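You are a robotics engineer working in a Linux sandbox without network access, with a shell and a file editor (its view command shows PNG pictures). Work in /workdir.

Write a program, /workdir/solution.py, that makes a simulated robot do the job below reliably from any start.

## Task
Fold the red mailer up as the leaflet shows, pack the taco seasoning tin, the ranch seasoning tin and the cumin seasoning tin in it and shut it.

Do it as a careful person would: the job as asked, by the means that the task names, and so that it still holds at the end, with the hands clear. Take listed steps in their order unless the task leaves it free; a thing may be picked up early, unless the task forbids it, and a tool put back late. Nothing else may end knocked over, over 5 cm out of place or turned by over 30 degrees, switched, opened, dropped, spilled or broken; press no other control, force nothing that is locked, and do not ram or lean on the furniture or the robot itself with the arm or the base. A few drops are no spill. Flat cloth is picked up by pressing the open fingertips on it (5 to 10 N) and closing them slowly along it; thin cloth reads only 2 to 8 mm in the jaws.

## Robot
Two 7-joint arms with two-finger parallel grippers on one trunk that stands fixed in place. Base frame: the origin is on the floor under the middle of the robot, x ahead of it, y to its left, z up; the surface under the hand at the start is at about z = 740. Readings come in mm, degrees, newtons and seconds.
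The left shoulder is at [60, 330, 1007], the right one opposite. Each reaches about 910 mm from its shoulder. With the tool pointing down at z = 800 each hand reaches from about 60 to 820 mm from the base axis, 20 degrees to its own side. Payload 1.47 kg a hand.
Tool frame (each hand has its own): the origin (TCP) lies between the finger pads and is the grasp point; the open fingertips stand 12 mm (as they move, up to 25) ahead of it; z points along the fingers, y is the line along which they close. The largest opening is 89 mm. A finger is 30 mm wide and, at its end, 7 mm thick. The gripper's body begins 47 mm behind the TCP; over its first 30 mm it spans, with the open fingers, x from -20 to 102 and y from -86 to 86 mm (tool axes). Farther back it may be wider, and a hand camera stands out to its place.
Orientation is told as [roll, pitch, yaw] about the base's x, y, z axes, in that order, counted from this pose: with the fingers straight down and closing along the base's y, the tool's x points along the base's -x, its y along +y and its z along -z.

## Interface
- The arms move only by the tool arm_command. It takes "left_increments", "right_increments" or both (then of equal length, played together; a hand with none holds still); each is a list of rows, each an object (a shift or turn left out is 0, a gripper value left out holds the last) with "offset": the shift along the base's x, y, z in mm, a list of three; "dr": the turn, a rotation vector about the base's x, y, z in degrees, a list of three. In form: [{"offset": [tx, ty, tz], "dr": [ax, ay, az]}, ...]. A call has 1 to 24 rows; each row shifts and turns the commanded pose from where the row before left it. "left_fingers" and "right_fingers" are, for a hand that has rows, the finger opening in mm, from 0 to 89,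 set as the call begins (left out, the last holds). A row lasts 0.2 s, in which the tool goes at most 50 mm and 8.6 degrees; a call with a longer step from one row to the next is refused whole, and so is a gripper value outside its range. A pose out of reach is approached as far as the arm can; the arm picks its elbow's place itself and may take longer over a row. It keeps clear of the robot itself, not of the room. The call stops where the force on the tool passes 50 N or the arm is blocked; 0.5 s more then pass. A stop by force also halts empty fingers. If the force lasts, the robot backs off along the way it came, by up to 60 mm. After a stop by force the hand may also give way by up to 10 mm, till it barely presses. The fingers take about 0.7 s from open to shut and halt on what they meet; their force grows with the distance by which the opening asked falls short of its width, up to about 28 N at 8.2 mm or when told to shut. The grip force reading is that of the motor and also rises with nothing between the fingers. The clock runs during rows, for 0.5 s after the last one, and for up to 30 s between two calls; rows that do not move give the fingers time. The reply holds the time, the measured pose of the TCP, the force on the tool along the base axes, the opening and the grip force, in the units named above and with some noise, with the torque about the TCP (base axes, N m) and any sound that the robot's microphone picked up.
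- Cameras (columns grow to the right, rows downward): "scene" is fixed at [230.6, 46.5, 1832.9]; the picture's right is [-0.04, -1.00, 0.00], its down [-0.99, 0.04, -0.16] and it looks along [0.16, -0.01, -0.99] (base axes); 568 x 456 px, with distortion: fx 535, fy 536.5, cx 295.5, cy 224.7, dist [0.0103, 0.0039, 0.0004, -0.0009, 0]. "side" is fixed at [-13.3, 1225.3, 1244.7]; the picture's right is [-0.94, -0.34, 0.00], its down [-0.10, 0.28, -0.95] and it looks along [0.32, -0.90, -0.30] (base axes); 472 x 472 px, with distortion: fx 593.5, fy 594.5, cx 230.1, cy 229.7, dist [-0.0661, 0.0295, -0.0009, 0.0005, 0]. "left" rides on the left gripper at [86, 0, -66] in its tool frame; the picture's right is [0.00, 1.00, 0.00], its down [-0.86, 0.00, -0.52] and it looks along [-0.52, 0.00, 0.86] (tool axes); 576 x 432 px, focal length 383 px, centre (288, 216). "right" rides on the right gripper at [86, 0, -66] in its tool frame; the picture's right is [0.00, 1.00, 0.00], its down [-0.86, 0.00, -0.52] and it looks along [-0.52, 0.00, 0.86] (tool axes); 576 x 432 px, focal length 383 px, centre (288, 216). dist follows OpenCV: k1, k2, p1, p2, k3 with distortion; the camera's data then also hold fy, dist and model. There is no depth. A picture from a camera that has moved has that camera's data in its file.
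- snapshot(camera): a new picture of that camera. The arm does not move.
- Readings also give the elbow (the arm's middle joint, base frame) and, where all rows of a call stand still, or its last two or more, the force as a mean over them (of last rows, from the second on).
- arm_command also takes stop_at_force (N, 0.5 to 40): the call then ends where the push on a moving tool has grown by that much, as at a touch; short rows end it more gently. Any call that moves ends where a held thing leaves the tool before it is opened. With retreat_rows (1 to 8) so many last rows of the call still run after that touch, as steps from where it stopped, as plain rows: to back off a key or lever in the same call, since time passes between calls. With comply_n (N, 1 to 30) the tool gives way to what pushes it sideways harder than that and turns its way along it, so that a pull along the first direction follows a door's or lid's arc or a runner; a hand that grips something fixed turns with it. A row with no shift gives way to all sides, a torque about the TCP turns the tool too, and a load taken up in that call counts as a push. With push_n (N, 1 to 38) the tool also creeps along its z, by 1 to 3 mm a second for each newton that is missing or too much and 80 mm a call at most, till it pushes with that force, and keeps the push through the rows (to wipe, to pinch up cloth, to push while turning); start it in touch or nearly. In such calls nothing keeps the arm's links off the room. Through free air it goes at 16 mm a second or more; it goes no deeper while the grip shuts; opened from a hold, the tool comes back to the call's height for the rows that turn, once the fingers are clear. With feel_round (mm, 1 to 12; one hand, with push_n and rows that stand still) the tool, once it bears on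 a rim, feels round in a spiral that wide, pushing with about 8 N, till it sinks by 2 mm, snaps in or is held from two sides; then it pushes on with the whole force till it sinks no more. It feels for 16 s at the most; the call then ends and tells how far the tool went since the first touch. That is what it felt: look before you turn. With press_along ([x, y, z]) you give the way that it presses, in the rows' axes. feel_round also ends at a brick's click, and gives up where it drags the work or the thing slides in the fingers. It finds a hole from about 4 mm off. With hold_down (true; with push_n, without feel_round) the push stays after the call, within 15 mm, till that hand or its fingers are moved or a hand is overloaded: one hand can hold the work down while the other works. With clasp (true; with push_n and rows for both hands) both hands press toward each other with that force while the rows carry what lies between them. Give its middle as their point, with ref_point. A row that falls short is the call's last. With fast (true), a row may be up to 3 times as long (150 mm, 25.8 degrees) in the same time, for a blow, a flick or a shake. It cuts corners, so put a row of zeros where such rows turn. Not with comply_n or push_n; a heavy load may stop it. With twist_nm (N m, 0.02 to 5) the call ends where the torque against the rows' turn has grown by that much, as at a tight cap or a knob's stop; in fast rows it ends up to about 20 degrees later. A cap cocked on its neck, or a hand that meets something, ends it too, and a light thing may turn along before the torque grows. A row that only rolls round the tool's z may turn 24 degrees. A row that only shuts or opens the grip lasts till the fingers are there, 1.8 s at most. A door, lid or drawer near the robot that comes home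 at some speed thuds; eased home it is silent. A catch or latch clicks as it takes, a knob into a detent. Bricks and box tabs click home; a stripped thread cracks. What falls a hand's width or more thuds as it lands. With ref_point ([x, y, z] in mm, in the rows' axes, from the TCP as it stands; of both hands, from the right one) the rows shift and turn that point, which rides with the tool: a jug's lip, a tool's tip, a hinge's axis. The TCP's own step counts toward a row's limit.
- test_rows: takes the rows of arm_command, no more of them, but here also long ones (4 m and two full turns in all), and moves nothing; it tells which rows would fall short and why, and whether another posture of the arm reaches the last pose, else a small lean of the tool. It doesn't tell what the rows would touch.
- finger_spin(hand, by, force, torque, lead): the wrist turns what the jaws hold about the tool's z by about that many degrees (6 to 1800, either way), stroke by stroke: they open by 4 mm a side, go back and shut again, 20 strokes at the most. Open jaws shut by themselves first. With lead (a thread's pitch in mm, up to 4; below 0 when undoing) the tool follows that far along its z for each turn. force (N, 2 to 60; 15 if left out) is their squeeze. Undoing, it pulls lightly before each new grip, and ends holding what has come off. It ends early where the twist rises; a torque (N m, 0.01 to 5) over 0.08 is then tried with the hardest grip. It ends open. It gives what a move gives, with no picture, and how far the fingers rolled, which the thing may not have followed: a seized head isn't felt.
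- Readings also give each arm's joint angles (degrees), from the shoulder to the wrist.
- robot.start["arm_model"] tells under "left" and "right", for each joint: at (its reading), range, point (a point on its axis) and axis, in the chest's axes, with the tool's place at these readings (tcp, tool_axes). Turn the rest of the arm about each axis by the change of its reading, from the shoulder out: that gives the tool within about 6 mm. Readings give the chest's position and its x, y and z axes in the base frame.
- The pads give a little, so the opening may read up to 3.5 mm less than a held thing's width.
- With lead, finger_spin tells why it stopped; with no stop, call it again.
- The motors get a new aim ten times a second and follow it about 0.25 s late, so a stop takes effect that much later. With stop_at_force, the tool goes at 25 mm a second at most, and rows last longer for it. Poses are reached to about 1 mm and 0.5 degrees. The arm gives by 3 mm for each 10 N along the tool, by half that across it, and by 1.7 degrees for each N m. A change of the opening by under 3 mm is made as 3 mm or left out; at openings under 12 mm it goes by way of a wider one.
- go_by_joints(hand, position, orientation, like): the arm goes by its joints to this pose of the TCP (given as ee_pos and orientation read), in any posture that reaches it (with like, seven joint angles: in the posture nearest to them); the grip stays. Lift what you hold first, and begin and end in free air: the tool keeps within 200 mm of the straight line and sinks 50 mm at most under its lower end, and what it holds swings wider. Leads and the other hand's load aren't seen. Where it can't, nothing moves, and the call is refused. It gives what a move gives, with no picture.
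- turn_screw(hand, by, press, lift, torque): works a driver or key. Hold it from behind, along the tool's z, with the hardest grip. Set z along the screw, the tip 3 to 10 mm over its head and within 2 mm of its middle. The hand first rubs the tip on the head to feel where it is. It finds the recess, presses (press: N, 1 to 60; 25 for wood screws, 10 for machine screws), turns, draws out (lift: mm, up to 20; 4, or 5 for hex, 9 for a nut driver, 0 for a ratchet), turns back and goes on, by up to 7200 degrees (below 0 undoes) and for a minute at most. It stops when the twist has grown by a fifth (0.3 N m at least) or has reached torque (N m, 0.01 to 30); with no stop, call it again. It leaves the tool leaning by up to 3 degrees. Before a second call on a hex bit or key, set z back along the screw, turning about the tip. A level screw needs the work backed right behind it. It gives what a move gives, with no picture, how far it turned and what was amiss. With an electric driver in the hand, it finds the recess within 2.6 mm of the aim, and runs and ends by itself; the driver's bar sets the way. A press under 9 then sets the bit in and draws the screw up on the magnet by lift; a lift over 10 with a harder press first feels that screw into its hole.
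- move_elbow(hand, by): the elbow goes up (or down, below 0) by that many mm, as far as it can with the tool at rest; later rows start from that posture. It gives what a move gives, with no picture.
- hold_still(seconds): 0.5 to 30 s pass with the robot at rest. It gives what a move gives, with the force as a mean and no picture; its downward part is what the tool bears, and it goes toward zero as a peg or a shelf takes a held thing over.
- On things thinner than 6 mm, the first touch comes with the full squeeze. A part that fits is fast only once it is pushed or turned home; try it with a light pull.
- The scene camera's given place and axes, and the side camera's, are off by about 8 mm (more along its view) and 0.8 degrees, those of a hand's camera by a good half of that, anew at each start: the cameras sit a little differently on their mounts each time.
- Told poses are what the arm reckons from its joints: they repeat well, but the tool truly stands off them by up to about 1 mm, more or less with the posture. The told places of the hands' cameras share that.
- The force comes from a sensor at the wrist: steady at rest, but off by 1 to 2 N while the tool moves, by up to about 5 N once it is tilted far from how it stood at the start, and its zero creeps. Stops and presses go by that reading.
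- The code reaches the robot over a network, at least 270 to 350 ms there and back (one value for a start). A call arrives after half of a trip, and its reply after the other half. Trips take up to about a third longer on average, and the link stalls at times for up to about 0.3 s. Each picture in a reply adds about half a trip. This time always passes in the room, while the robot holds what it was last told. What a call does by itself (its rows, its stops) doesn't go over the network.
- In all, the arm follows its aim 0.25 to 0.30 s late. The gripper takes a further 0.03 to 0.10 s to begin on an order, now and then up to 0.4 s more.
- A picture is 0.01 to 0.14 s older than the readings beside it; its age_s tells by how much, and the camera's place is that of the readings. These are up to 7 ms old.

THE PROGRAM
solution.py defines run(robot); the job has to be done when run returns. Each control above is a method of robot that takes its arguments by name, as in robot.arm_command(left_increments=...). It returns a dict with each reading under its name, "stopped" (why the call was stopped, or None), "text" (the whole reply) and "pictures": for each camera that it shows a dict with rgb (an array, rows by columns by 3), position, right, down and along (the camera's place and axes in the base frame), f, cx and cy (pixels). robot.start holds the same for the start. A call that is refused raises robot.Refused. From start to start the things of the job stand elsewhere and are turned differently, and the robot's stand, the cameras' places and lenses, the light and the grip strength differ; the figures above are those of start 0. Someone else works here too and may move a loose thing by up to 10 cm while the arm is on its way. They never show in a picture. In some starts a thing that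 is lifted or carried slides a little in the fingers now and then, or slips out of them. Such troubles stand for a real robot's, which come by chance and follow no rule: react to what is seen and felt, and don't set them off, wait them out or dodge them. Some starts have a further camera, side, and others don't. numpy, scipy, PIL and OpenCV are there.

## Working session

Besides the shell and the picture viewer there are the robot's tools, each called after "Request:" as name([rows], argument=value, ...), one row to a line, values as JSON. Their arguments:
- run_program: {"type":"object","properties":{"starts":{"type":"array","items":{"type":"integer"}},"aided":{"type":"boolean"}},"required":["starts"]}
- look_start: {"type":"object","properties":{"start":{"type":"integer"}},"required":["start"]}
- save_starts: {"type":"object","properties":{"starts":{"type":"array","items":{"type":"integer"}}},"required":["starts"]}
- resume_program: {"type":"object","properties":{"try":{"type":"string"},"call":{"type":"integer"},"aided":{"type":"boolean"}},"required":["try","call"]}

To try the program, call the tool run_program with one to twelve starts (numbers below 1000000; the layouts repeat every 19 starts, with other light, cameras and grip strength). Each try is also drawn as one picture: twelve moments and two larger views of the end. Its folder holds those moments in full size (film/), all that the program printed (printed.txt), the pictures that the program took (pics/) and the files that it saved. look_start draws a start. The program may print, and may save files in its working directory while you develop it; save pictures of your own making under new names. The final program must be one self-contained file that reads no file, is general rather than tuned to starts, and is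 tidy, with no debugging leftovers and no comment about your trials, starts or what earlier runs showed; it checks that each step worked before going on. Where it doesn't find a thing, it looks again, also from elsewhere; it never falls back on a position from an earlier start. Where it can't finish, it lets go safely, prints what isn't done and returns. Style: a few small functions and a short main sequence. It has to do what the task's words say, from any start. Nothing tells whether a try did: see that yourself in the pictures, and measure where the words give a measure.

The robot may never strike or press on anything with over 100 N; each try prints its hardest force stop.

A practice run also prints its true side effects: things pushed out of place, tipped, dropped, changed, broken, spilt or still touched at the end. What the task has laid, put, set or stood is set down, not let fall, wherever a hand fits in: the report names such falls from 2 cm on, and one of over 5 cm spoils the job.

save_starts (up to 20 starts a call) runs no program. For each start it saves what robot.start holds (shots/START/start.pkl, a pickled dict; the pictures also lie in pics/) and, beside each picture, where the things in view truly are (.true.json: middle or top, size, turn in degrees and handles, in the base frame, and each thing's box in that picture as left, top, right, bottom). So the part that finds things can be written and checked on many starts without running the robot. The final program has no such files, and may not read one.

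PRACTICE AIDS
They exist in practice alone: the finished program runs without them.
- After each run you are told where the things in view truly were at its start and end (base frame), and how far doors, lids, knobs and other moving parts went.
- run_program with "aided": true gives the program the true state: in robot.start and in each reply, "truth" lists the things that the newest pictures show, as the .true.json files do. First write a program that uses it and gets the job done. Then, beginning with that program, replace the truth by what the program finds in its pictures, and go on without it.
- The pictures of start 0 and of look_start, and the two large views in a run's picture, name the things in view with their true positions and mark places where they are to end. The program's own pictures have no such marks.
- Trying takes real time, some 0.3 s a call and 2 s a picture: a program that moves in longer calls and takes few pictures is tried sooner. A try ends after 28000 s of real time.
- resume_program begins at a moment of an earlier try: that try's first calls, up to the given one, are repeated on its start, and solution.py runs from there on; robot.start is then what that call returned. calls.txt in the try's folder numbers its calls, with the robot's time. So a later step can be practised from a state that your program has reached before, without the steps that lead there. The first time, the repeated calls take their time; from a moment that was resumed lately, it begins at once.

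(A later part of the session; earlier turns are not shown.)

```bash
cd /workdir; ls; cat core.py; cat dbg.py
```

```text
__pycache__
core.py
dbg.py
e.py
f.sh
fake.py
kin.py
lib.py
m.sh
mk.sh
pics
runs
shots
solution.py
start0
steps.py
steps_v26.py
steps_v36.py
t1.py
t2.py
t3.py
tools.py
v
import numpy as np
from scipy.spatial.transform import Rotation

LEFT, RIGHT = -1, 1
NAME = {LEFT: 'left', RIGHT: 'right'}
X, Y, Z = np.eye(3)
DOWN = np.diag([-1., 1, -1])
TABLE = 740.
STIFF = 2.          # N per mm by which a hand gives way


class Failed(Exception):
    pass


class Stopped(Failed):
    pass


def vec(*a):
    return np.array(a, float)


def unit(v):
    return np.asarray(v, float) / np.linalg.norm(v)


def turn(axis, deg):
    return Rotation.from_rotvec(unit(axis) * deg, degrees=True).as_matrix()


def cs(deg):
    return np.cos(np.radians(deg)), np.sin(np.radians(deg))


def heading(v):
    return np.degrees(np.arctan2(v[1], v[0]))


def wrap(deg, low=-180):
    return (deg - low) % 360 + low


def steps(a, b, size):
    return np.linspace(a, b, 1 + max(1, int(np.ceil(abs(b - a) / size))))[1:]


def tilt(lean):
    return Rotation.from_rotvec([-lean[1], lean[0], 0], degrees=True).as_matrix()


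def attitude(az, lean=(0, 0)):
    """Tool axes: fingers down, camera toward az, the hand's body leaning by lean."""
    return tilt(lean) @ turn(Z, az - 180) @ DOWN


def tip_length(opening):
    return np.sqrt(55 ** 2 - (opening / 2 - 9) ** 2) - 30


class Frame:
    """A frame on the table. A pose in it is [x, y, z of the fingertips' middle, az, lean x, lean y]."""

    def __init__(self, x, y, yaw, side=RIGHT):
        self.origin, self.yaw, self.side = vec(x, y, TABLE), yaw, side
        self.axes = turn(Z, yaw) @ np.diag([side, 1, 1])

    def seen_from(self, side):
        return Frame(*self.origin[:2], self.yaw, side)

    def point(self, p):
        return self.origin + np.asarray(p, float) @ self.axes.T

    def local(self, p):
        return (np.asarray(p, float) - self.origin) @ self.axes

    def pose(self, q):
        az = self.yaw + (q[3] if self.side == RIGHT else 180 - q[3])
        return np.r_[self.point(q[:3]), az, self.axes[:2, :2] @ q[4:6]]


def pose(point, az=0, lean=(0, 0), spot=(0, 0, 0)):
    """The pose that puts a spot on the fingers (given in the upright hand, from the tips' middle) at point."""
    return np.r_[np.asarray(point, float) - tilt(lean) @ np.asarray(spot, float), az, lean]


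class Hand:
    def __init__(self, bot, side):
        self.bot, self.side, self.name = bot, side, NAME[side]
        self.shoulder = vec(60, -330 * side, 1007)
        self.opening = self.read('width')
        self.sync()

    def read(self, what):
        return np.array(self.bot.last[f'{self.name}_{what}'], float)

    def measured(self):
        R = Rotation.from_euler('xyz', self.read('orientation'), degrees=True).as_matrix() @ DOWN
        return self.read('ee_pos'), R

    def tip(self):
        p, R = self.measured()
        return p + R[:, 2] * tip_length(self.read('width'))

    def force(self):
        return self.read('wrist_force')

    def wound(self, q):
        """q with its az counted within the wrist's range, which ends where the camera faces the shoulder."""
        q = np.array(q, float)
        q[3] = wrap(q[3], heading(self.shoulder - q[:3]) % 360 - 360)
        return q

    def sync(self):
        self.sent = p, R = self.measured()
        up = -R[:, 2]
        lean = up[:2] / np.sinc(np.arccos(min(1, up[2])) / np.pi) * 180 / np.pi
        self.aim = self.wound(np.r_[p - up * tip_length(self.opening), heading(tilt(lean).T @ R[:, 0]), lean])

    def tcp(self, q):
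        R = attitude(q[3], q[4:6])
        return q[:3] - R[:, 2] * tip_length(self.opening), R

    def row(self, q):
        (p0, R0), (p1, R1) = self.sent, self.tcp(q)
        self.sent, self.aim = (p1, R1), q
        return {'offset': (p1 - p0).tolist(), 'dr': Rotation.from_matrix(R1 @ R0.T).as_rotvec(degrees=True).tolist()}

    def path(self, poses, mm, deg=8.):
        out, q0, (p0, _) = [], self.aim, self.sent
        for q1 in map(self.wound, poses):
            p1 = self.tcp(q1)[0]
            angle = np.hypot(abs(q1[3] - q0[3]) * 1.03, np.linalg.norm(q1[4:] - q0[4:])) + .25 * min(abs(q1[3] - q0[3]), np.linalg.norm(q1[4:] - q0[4:]))
            n = int(np.ceil(max(np.linalg.norm(p1 - p0) / mm, angle / deg, .5)))
            out += [q0 + (q1 - q0) * (k + 1) / n for k in range(n)]
            q0, p0 = q1, p1
        return out

    def go(self, *poses, **options):
        self.bot.move({self: poses}, **options)

    def shift(self, d, **options):
        self.go(self.aim + np.r_[d, 0, 0, 0], **options)

    def free(self, *poses, **options):
        self.bot.free({self: poses}, **options)


class Bot:
    def __init__(self, robot):
        self.robot, self.last = robot, robot.start
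        self.hands = {side: Hand(self, side) for side in (LEFT, RIGHT)}
        self.box = None

    def move(self, goals, mm=40, opening=None, rest=0, **options):
        """Take the hands through their poses. A stop by force raises Stopped."""
        for hand in goals:
            hand.opening = hand.opening if opening is None else opening
        paths = {hand: hand.path(poses, mm) for hand, poses in goals.items()}
        first, n = 0, max(map(len, paths.values())) + rest
        while first < n:
            call, count = dict(options), min(24, n - first)
            for hand, path in paths.items():
                call[hand.name + '_increments'] = [hand.row(path[min(k, len(path) - 1)]) for k in range(first, first + count)]
                if opening is not None:
                    call[hand.name + '_fingers'] = float(opening)
            self.last = self.robot.arm_command(**call)
            self.note()
            why = self.last['stopped']
            if why:
                for hand in paths:
                    hand.sync()
                raise Stopped(why)
            first += count

    def free(self, goals, rest=1, **options):
        """A move that ends in free air, where the aim can be checked against the reading."""
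        try:
            self.move(goals, rest=rest, **options)
        except Stopped as why:
            if 'held thing' not in str(why):
                raise
            self.move({hand: poses[-1:] for hand, poses in goals.items()}, rest=rest, **options)
        for hand, poses in goals.items():
            hand.sync()
            if np.linalg.norm(hand.aim[:3] - poses[-1][:3]) > 25:
                raise Failed(f'the {hand.name} hand did not get where it was sent')

    def note(self):
        pass


# ---- debugging aids
import time
T0=time.time(); CALLS=[0]
SHORT={'back wall':'B','front wall':'F','lid':'Lid','tuck flap':'T','outer wall':'o','wall top':'t','inner wall':'i','back ear':'be','front ear':'fe','lid wing':'w'}
def _note(s):
    CALLS[0]+=1
    x=[l for l in s.last['text'].split('\n') if l and 'joints allow' not in l and not l.startswith(('t:','left_','right_','chest','truth'))]
    x=[l for l in x if not l.startswith('stops so far')]
    x+=[f'{k}={v}' for k,v in s.last.items() if k not in s.robot.start and k!='truth' and 'mean force' not in k and 'joints allow' not in k and not k.startswith('stop') and 'reach' not in k]
    if x: print('   TEXT',' | '.join(x)[:230])
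    s.tr={t['name']:t for t in s.last.get('truth',[])} or getattr(s,'tr',{})
Bot.note=_note
def truth(b):
    if not hasattr(b,'tr'): b.tr={t['name']:t for t in b.last.get('truth',[])}
    return b.tr
def snap(b,c='scene'):
    r=b.robot.snapshot(camera=c); CALLS[0]+=1
    if 'truth' in r: b.tr={t['name']:t for t in r['truth']}
    return r['pictures'][c]
def log(b,tag,*hands):
    f=lambda v:'('+','.join('%.1f'%x for x in v)+')'; o=[]; B=b.box
    for n,t in sorted(truth(b).items()):
        if 'now' in t and abs(t['now'])>1:
            n=n[11:]; p=''
            for k in('left ','right '):
                if n.startswith(k): p=k[0].upper(); n=n[len(k):]
            o.append(f"{p}{SHORT[n]}={t['now']:.0f}")
    if B and 'red mailer back wall' not in truth(b): o.append('B~%.0f'%back_angle(b))
    for k in('left','right'):
        w=truth(b).get(f'red mailer {k} inner wall')
        if B and w and w['now']>5 and 'handles' in w:
            d=B.local(w['handles'][0])-B.local(w['pivot']); o.append('%ssum~%.0f@%.0f'%(k[0].upper(),heading((d[0]*(1 if k=='right' else -1),d[2]))%360,B.local(w['pivot'])[2]))
    m=truth(b).get('red mailer')
    if m and B:
        d=B.local(m['centre'])-Z
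        if abs(d).max()>1.5 or abs(wrap(m['yaw']-B.yaw))>.6 or m['tilt']: o.append('box%s/%.0f/t%s'%(np.round(d).astype(int),wrap(m['yaw']-B.yaw),m['tilt']))
    for h in b.hands.values():
        q=h.read('joint angles')
        if abs(q[6])>160 or abs(q[5])<15 or q[3]>172 or abs(q[4])>160: o.append(h.name[0]+'q'+str(q.round().astype(int).tolist()))
    print(CALLS[0],'%.0fs'%b.last['t'],tag,*[f"{h.name[0].upper()}{f(B.local(h.tip()))}F{f(h.force()@B.axes)}" for h in hands],*o)
def true_box(b):
    m=truth(b)['red mailer']; b.box=Frame(*m['centre'][:2],m['yaw'])
def ang(b,n): return truth(b).get('red mailer '+n,{}).get('now')
def back_angle(b):
    T=truth(b)
    if 'red mailer back wall' in T: return T['red mailer back wall']['now']
    for n in ('lid','left lid wing','right lid wing','tuck flap'):
        if 'red mailer '+n in T:
            p=b.box.local(T['red mailer '+n]['centre']); return heading((p[1]-61.5,p[2]-1.5))
    return 70.
```

```bash
cd /workdir; cat steps.py; cat e.py; cat mk.sh; cat m.sh
```

```text
HINGE = 1.5
HALF_V, WALL = 61.5, 63.
PAD = 15.5          # half the width of a finger


def park(hand):
    return np.r_[380, -330 * hand.side, TABLE + 260, -90 * hand.side, 0, 0]


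def raised(q, dz):
    return q + vec(0, 0, dz, 0, 0, 0)


def moved(q, d):
    return q + np.r_[d, 0, 0, 0]


def at_height(q, z):
    return raised(q, max(0, TABLE + z - q[2]))


def travel(hand, q, z=120, opening=None, via=()):
    hand.free(at_height(hand.aim, z), *via, at_height(q, z), raised(q, 8), q, opening=opening)


def bearing(hand, newton):
    """The shift of aim that makes a hand bear down with so much more force."""
    return -(Z + .3 * unit((hand.aim[:3] - hand.shoulder) * [1, 1, 0])) * newton / STIFF


def press(bot, hands, newton, gap=5, mm=4, zero=None):
    """Bear on the card that lies gap below the fingertips."""
    zero = {h: h.force() if zero is None else zero for h in hands}
    bot.move({h: [raised(h.aim, -gap), moved(raised(h.aim, -gap), bearing(h, .9 * newton))] for h in hands}, mm, rest=1)
    for _ in range(3):
        miss = {h: h.force() - zero[h] - Z * newton for h in hands}
        if all(np.abs(m).max() < 3 + .05 * newton for m in miss.values()):
            break
        bot.move({h: [moved(h.aim, bearing(h, -miss[h][2]) + miss[h] * [1, 1, 0] / STIFF)] for h in hands}, 4, rest=1)
    log(bot, 'press', *hands)


def let_up(bot, hands, height=30):
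    bot.free({h: [np.r_[h.tip(), h.aim[3:]], np.r_[h.tip() + Z * 4, h.aim[3:]], np.r_[h.tip() + Z * height, h.aim[3:]]] for h in hands}, mm=25)


def drag(bot, goal):
    box, hands = bot.box, list(bot.hands.values())
    middle = vec(0, 25, 0)
    angle = wrap(goal.yaw - box.yaw)

    def spot(hand, t):
        az = -90 * hand.side + angle * (t - .5)
        centre = box.point(middle) * (1 - t) + goal.point(middle) * t
        return np.r_[centre + 130 * vec(*cs(az), 0), az + 30 * hand.side, 0, 0]
    bot.free({h: [at_height(h.aim, 50), raised(spot(h, 0), 50), raised(spot(h, 0), 8)] for h in hands}, opening=0, rest=2)
    press(bot, hands, 6)
    n = max(abs(angle) / 4, np.linalg.norm(goal.origin - box.origin) / 12, 2)
    try:
        bot.move({h: [h.aim + spot(h, t) - spot(h, 0) for t in steps(0, 1.2, 1 / n)] for h in hands}, rest=1)
    except Stopped:
        pass
    let_up(bot, hands, 50)


def bite(hand, q, n, newton, holder=None):
    """Push the fingers' narrow side along n on the edge of a flat panel, which they would just touch at q."""
    travel(hand, moved(q, Z * 4 - n * 8), opening=0, z=50)
    zero = hand.force()
    hand.go(raised(hand.aim, -5), moved(hand.aim, n * 5 - Z * 5), mm=3)
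    ahead, goals = 2 + newton / STIFF, {holder: [moved(holder.aim, -n * newton / 2 / STIFF)]} if holder else {}
    for _ in range(7):
        hand.bot.move({hand: [moved(hand.aim, n * ahead + Z * ((hand.force() - zero)[2] - 1.5) / STIFF)], **goals}, 3, rest=1)
        log(hand.bot, 'push', *hand.bot.hands.values())
        ahead, goals = (newton + .4 * max(0, (hand.force() - zero)[2]) + (hand.force() - zero) @ n) / STIFF, {}
        if ahead < .8 and (hand.force() - zero)[2] < 6:
            break


def hold(bot, side, spot, az, opening=0, newton=26, z=100, lean=(0, 0)):
    hand = bot.hands[side]
    travel(hand, bot.box.pose(pose((*spot, 8 + abs(lean[0]) / 10), az, lean)), opening=opening, z=z)
    press(bot, [hand], newton)
    true_box(bot)


def crease_back(bot, newton=9):
    holder, hand = bot.hands[LEFT], bot.hands[RIGHT]
    f = bot.box
    bot.free({hand: [f.pose(pose((150, 0, 60), 270)), f.pose(pose((26, -146, 50), 270))], holder: [f.pose(pose((-150, 60, 60), 90)), f.pose(pose((-100, 98, 50), 90))]}, opening=0)
    hold(bot, LEFT, (0, 98), 90, z=30, lean=(-16, 0))
    f = bot.box

    def edge(a):
        c, s = cs(a)
        lean = np.interp(a, [22, 60], [0, 28])
        v = HALF_V - 186 * c - np.interp(a, [25, 50], [0, newton / STIFF]) - 14 * np.tan(np.radians(lean))
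        return f.pose(pose((26, v, 186 * s - np.interp(a, [0, 25, 55], [0, 3, 14])), 270, (0, -lean), (0, PAD, 0)))
    bite(hand, edge(0), f.axes @ Y, newton, holder)
    lead = (hand.aim - edge(0))[:3]
    hand.go(*[moved(edge(a), lead) for a in np.r_[steps(0, 10, 1), steps(10, 76, 2.8)]])
    log(bot, 'lifted', hand, holder)
    hand.free(*map(edge, steps(76, 38, 5.5)), moved(edge(38), f.axes @ Y * -50), mm=20)
    log(bot, 'creased', hand, holder)
    return ang(bot, 'back wall') > 20


def fold_front(bot, most=126):
    holder, hand, f = bot.hands[LEFT], bot.hands[RIGHT], bot.box
    ramp = lambda v, z, u=26: f.pose(pose((u, v, z), 270, (0, -32), (0, PAD, 0)))
    hand.free(ramp(-150, 100), ramp(-140, 24), ramp(-107, 24))
    let_up(bot, [holder], 50)
    holder.free(f.pose(pose((12, 15, 55), 165)), f.pose(pose((12, 15, 42), 165)))
    zero = holder.force()
    holder.go(f.pose(pose((12, 15, 28), 165)), f.pose(pose((12, 10, 8), 165)), mm=4)
    press(bot, [holder], 23, zero=zero)
    log(bot, 'down', hand, holder)

    def front(a):
        c, s = cs(a)
        r = np.interp(a, [35, 75], [WALL, WALL - 12])
        q = ramp(-HALF_V - r * c - HINGE * s + np.interp(a, [35, 60], [6, 0]), HINGE + r * s - np.interp(a, [35, 60], [12, 0]), np.interp(a, [60, 120], [26, 70]))
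        return raised(q, np.interp(a, [100, 135], [0, 9]))
    hand.go(*map(front, steps(35, most, 7)), mm=15, rest=3)
    log(bot, 'front', hand, holder)
    hand.free(*map(front, steps(most, 50, 15)), ramp(-125, 60, 70), f.pose(pose((130, -90, 130), 270)), f.pose(pose((280, 100, 130), 250)), f.pose(pose((280, 130, 130), 0)), f.pose(pose((260, 200, 110), 0, (40, 0))))
    log(bot, 'front set', hand)
    return True


def fold_back(bot, most=143, wait=0):
    hand, holder = bot.hands[RIGHT], bot.hands[LEFT]
    let_up(bot, [holder], 90)
    hold(bot, LEFT, (-213, 0), 180, opening=80, newton=24, z=90)
    f = bot.box

    def edge(a):
        c, s = cs(a)
        r = np.interp(a, [80, 105], [242, 228])
        return f.pose(pose((72, HALF_V + r * c + 9, r * s - np.interp(a, [25, 60, 90, 120], [24, 12, 8, -12])), 0, (40, 0)))

    def face(r, a):
        c, s = cs(a)
        return f.pose(pose((70, HALF_V + r * c + HINGE * s, HINGE + r * s - HINGE * c), 0, (0, 18), (0, -6, 0)))
    hand.free(moved(edge(22), f.axes @ vec(110, 8, 0)), moved(edge(22), f.axes @ vec(0, 8, 0)))
    hand.go(*map(edge, steps(22, 124, 6)), face(170, 122), face(110, 121), face(60, 120), *[face(60, a) for a in steps(120, most, 5)], mm=28, rest=1)
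    log(bot, 'back max', hand, holder)
    for k in range(0, wait, 30):
        bot.last = bot.robot.hold_still(seconds=min(30, wait - k)); bot.note()
        log(bot, 'back max', hand, holder)
    hand.free(face(60, 120), face(110, 120), face(170, 120), *map(edge, steps(124, 70, 8)), f.pose(pose((230, 130, 190), 0, (30, 0))), mm=32)
    log(bot, 'back set', hand)


def grip_front(bot):
    hand, f = bot.hands[RIGHT], bot.box
    at = lambda u, v, z: f.pose(pose((u, v, z), 0, (10, 0)))
    hand.free(at(200, -75, 130), at(70, -75, 100), at(70, -75, 40), at(70, -HALF_V, 26), opening=70)
    hand.go(hand.aim, opening=0, rest=2)
    log(bot, 'gripped %.1f' % hand.read('width'), *bot.hands.values())


def push_ear(hand, before, way, after):
    hand.free(*before, way[0], opening=0)
    hand.go(*way[1:], mm=13, rest=8)
    log(hand.bot, 'ear', *hand.bot.hands.values())
    hand.free(*way[:3:-1][1:], *after, mm=25)
    log(hand.bot, 'ear set', hand)


def fold_ears(bot, side, fully=True):
    f, hand = bot.box.seen_from(side), bot.hands[side]
    at = lambda u, v, z, out=0, back=0: f.pose(pose((u, v, z), 0, (out, back)))
    behind = 90 if fully else 112
    back = [at(163, behind, 24, 36), at(161, 66, 22, 36), at(153, 44, 20, 36), at(136, 25, 18, 32), at(112, 13, 16, 20)]
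    back += [at(96, 10, 14, 8, -3), at(80, 12, 13, 0, -6), at(68, 24, 12, 0, -12), at(66, 42, 12, 0, -20)] if fully else [at(98, 8, 14, 8), at(88, 6, 14)]
    front = [at(142, -92, 20), at(142, -62, 18), at(136, -40, 16), at(118, -28, 14), at(100, -24, 14, 0, 6), at(84, -27, 13, 0, 12), at(68, -37, 12, 0, 18)]
    push_ear(hand, [at(215, 20, 60, 20), at(220, behind, 34, 36)], back, [at(150, -5, 30, 15)])
    push_ear(hand, [at(185, -40, 40), at(185, -92, 24)], front, [at(150, -10, 30)])


def settle(hand, zero, newton):
    """Make a gripping hand bear straight down with this force."""
    for _ in range(3):
        miss = hand.force() - zero - Z * newton
        if np.abs(miss).max() < 2.5:
            break
        hand.go(moved(hand.aim, miss / STIFF * [.8, .8, 1]), mm=4, rest=1)
        log(hand.bot, 'settle', *hand.bot.hands.values())


def pinch_ears(bot, side):
    f, hand = bot.box.seen_from(side), bot.hands[side]
    at = lambda u, v, z, az=270: f.pose(pose((u, v, z), az, (0, -4)))
    hand.free(at(270, -20, 70, 0), at(270, -20, 90, 180), at(170, -10, 105, 245), at(100, 5, 105), opening=0)
    hand.free(at(100, 5, 30), opening=76)
    zero = hand.force()
    hand.go(hand.aim, opening=0, rest=2)
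    hand.go(moved(at(100, 3, 8), bearing(hand, 20) * [1, 1, 0]), mm=4, rest=1)
    for _ in range(6):
        height = hand.tip()[2]
        hand.go(raised(hand.aim, -4), rest=1)
        log(bot, 'pulled %.1f' % hand.read('width'), *bot.hands.values())
        if height - hand.tip()[2] < 1.6 or (hand.force() - zero)[2] > 36:
            break
    settle(hand, zero, 14)


def finish_ear(bot, side):
    f, hand = bot.box.seen_from(side), bot.hands[side]
    at = lambda u, v, z, lean: f.pose(pose((u, v, z), 270, (0, -lean)))
    way = [at(100, 6, 16, 4), at(85, 11, 16, 4), at(68, 9, 15, 5), at(54, 16, 14, 9), at(43, 25, 13, 13)]
    hand.free(np.r_[hand.tip(), hand.aim[3:]], way[0], opening=30, rest=2)
    hand.go(*way[1:], mm=12, rest=8)
    log(bot, 'ear', *bot.hands.values())
    hand.free(*way[3:0:-1], at(100, 6, 20, 4), at(100, 0, 90, 0), mm=25)
    log(bot, 'ear set', hand)


def lean_lid(bot, side):
    f, hand = bot.box.seen_from(side), bot.hands[side]
    at = lambda u, v, z: f.pose(pose((u, v, z), 270, (0, -25)))
    hand.free(at_height(hand.aim, 100), f.pose(pose((190, -40, 120), 0)), f.pose(pose((190, -40, 120), 180)), at(120, 0, 125), at(66, 35, 125), opening=0)
    hand.go(at(66, 60, 122), at(66, 82, 116), mm=15, rest=2)
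    log(bot, 'lid back', hand)
    hand.free(at(66, 30, 125), at(130, -10, 125))
    log(bot, 'lid set', hand)


def fold_side(bot, side, newton=10, v=-8):
    f, hand, holder = bot.box.seen_from(side), bot.hands[side], bot.hands[-side]
    corner = lambda u, z, lean=0: f.pose(pose((u, v, z), 180, (lean, 0), (-PAD, 0, 0)))
    middle = lambda u, z, az=270: f.pose(pose((u, v, z), az))
    hand.free(at_height(hand.aim, 90), f.pose(pose((262, v, 90), 180)), opening=0)
    held_at = holder.tip()
    bite(hand, corner(235, 0), -f.axes @ X, newton)
    f.origin = f.origin + f.axes @ X * (f.local(hand.tip() - holder.tip() + held_at)[0] - PAD - 234.3)
    lead = (hand.aim - corner(235, 0))[:3] @ f.axes
    print('shift', bot.box.local(f.origin), lead)

    def edge(a):
        c, s = cs(a)
        return corner(170 + (65 + lead[0]) * c, (65 - newton / STIFF * min(1, a / 45)) * s + lead[2] * c)
    hand.go(*map(edge, np.r_[steps(0, 12, 3), steps(12, 44, 4)]))
    log(bot, 'peeled', *bot.hands.values())
    hand.go(*map(edge, steps(44, 56, 6)), rest=1)
    log(bot, 'rising', *bot.hands.values())
    hand.free(corner(222, 62), corner(246, 45, 10), corner(246, 11, 18), mm=25)
    log(bot, 'round', *bot.hands.values())
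    hand.go(corner(228, 12, 20), corner(221, 18, 30), corner(213, 27, 42), corner(203, 42, 45), corner(188, 58, 45), mm=10)
    log(bot, 'lifted', *bot.hands.values())
    hand.go(corner(165, 48, 45), corner(145, 40, 42), mm=12)
    log(bot, 'under', *bot.hands.values())
    hand.go(corner(131, 49, 34), corner(118, 55, 28), corner(105, 61, 25), mm=15)
    log(bot, 'up', *bot.hands.values())
    hand.go(corner(103, 78, 20), corner(94, 86, 8), corner(86, 88), middle(90, 87, 225), middle(83, 85), mm=15)
    log(bot, 'over', *bot.hands.values())
    palm = lambda z, lean=27: f.pose(pose((100, 8, z), 270, (0, -lean)))
    for opening, way in ((52, [middle(83, 85), middle(95, 82)]), (76, [middle(95, 82), middle(95, 56)]), (52, [middle(83, 56), middle(83, 46), middle(89, 38)]), (40, [middle(89, 38), middle(91, 30), middle(96, 25)]), (26, [middle(96, 24), middle(100, 24)]), (0, [middle(100, 24)]),
                         (17, [middle(100, 24), palm(24)]), (17, [palm(15)]), (17, [palm(9)]), (17, [palm(3)]), (0, [palm(6)])):
        try:
            hand.go(*way, opening=opening, mm=8, rest=1 + 2 * (opening == 0))
        except Stopped as why:
            if 'held' not in str(why):
                break
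        log(bot, 'roll %.1f' % hand.read('width'), *bot.hands.values())
    snap(bot, hand.name)


def let_go(bot, side):
    hand = bot.hands[side]
    hand.free(hand.aim, hand.aim, raised(hand.aim, 90), opening=36)


def run(robot):
    bot = Bot(robot)
    left, right = bot.hands[LEFT], bot.hands[RIGHT]
    true_box(bot); x = int(bot.box.origin[0])
    bot.free({h: [at_height(h.aim, 200), park(h)] for h in (left, right)})
    edge = {448: 268, 385: 282, 394: 230, 348: 185, 512: 330, 350: 185, 433: 268, 443: 330, 481: 305}[x]
    goal = Frame(edge + (113 if edge >= 290 else 165), 0, -90)
    for _ in range(3):
        if np.linalg.norm(goal.origin - bot.box.origin) < 15 and abs(wrap(goal.yaw - bot.box.yaw)) < 3.5:
            break
        drag(bot, goal)
        true_box(bot)
    if not crease_back(bot) or not fold_front(bot):
        return
    fold_back(bot, wait={512: 60, 481: 30, 448: 10}.get(x, 0))
    grip_front(bot)
    let_up(bot, [left], 50)
    true_box(bot)
    fold_ears(bot, LEFT, 3 * (x != 481))
    fold_side(bot, LEFT)
    let_go(bot, RIGHT)
    log(bot, 'end', left, right)
    snap(bot); snap(bot, 'right')

def run(robot):
    bot = Bot(robot)
    left, right = bot.hands[LEFT], bot.hands[RIGHT]
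    true_box(bot)
    let_up(bot, [left], 50)
    true_box(bot)
    fold_ears(bot, LEFT, False)
    pinch_ears(bot, LEFT)
    let_go(bot, RIGHT)
    true_box(bot)
    lean_lid(bot, RIGHT)
    right.free(bot.box.pose(pose((215, -10, 115), 180)), bot.box.pose(pose((215, -10, 115), 0, (10, 0))))
    true_box(bot)
    fold_ears(bot, RIGHT)
    true_box(bot)
    fold_side(bot, RIGHT)
    f = bot.box
    q = f.pose(pose((100, 8, 25), 270, (0, -27)))
    right.free(q, q, opening=30, rest=2)
    log(bot, 'opened', left, right)
    right.free(f.pose(pose((100, 0, 85), 270)))
    right.free(f.pose(pose((100, 0, 78), 270)), opening=0, rest=2)
    log(bot, 'over', left, right)
    if (ang(bot, 'right inner wall') or 100) > 85:
        for z in (60, 52):
            right.go(f.pose(pose((97, 0, z), 270)), mm=4, rest=2)
            log(bot, 'top', left, right)
    right.free(raised(right.aim, 50), moved(raised(right.aim, 50), vec(-50, -150, 0)))
    print(right.read('joint angles'))
    log(bot, 'end', left, right)
    snap(bot); snap(bot, 'left')
#!/bin/bash
cd /workdir; cat core.py dbg.py steps.py "$@" > solution.py; python3 -m py_compile solution.py
#!/bin/bash
# m.sh [cols] [scale] [pattern] [run]: mosaic of the program's own pictures in the last run
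d=${4:-$(ls -d runs/* | tail -1)}
python3 -c "
from tools import *
import glob,re
p=[x for x in sorted(glob.glob('$d/pics/*.png')) if '/000_' not in x and re.search('${3:-.}',x.split('/')[-1])]
print([x.split('/')[-1][:-4] for x in p]); mosaic(p,'v/a.png',${1:-3},${2:-0.8})"
```

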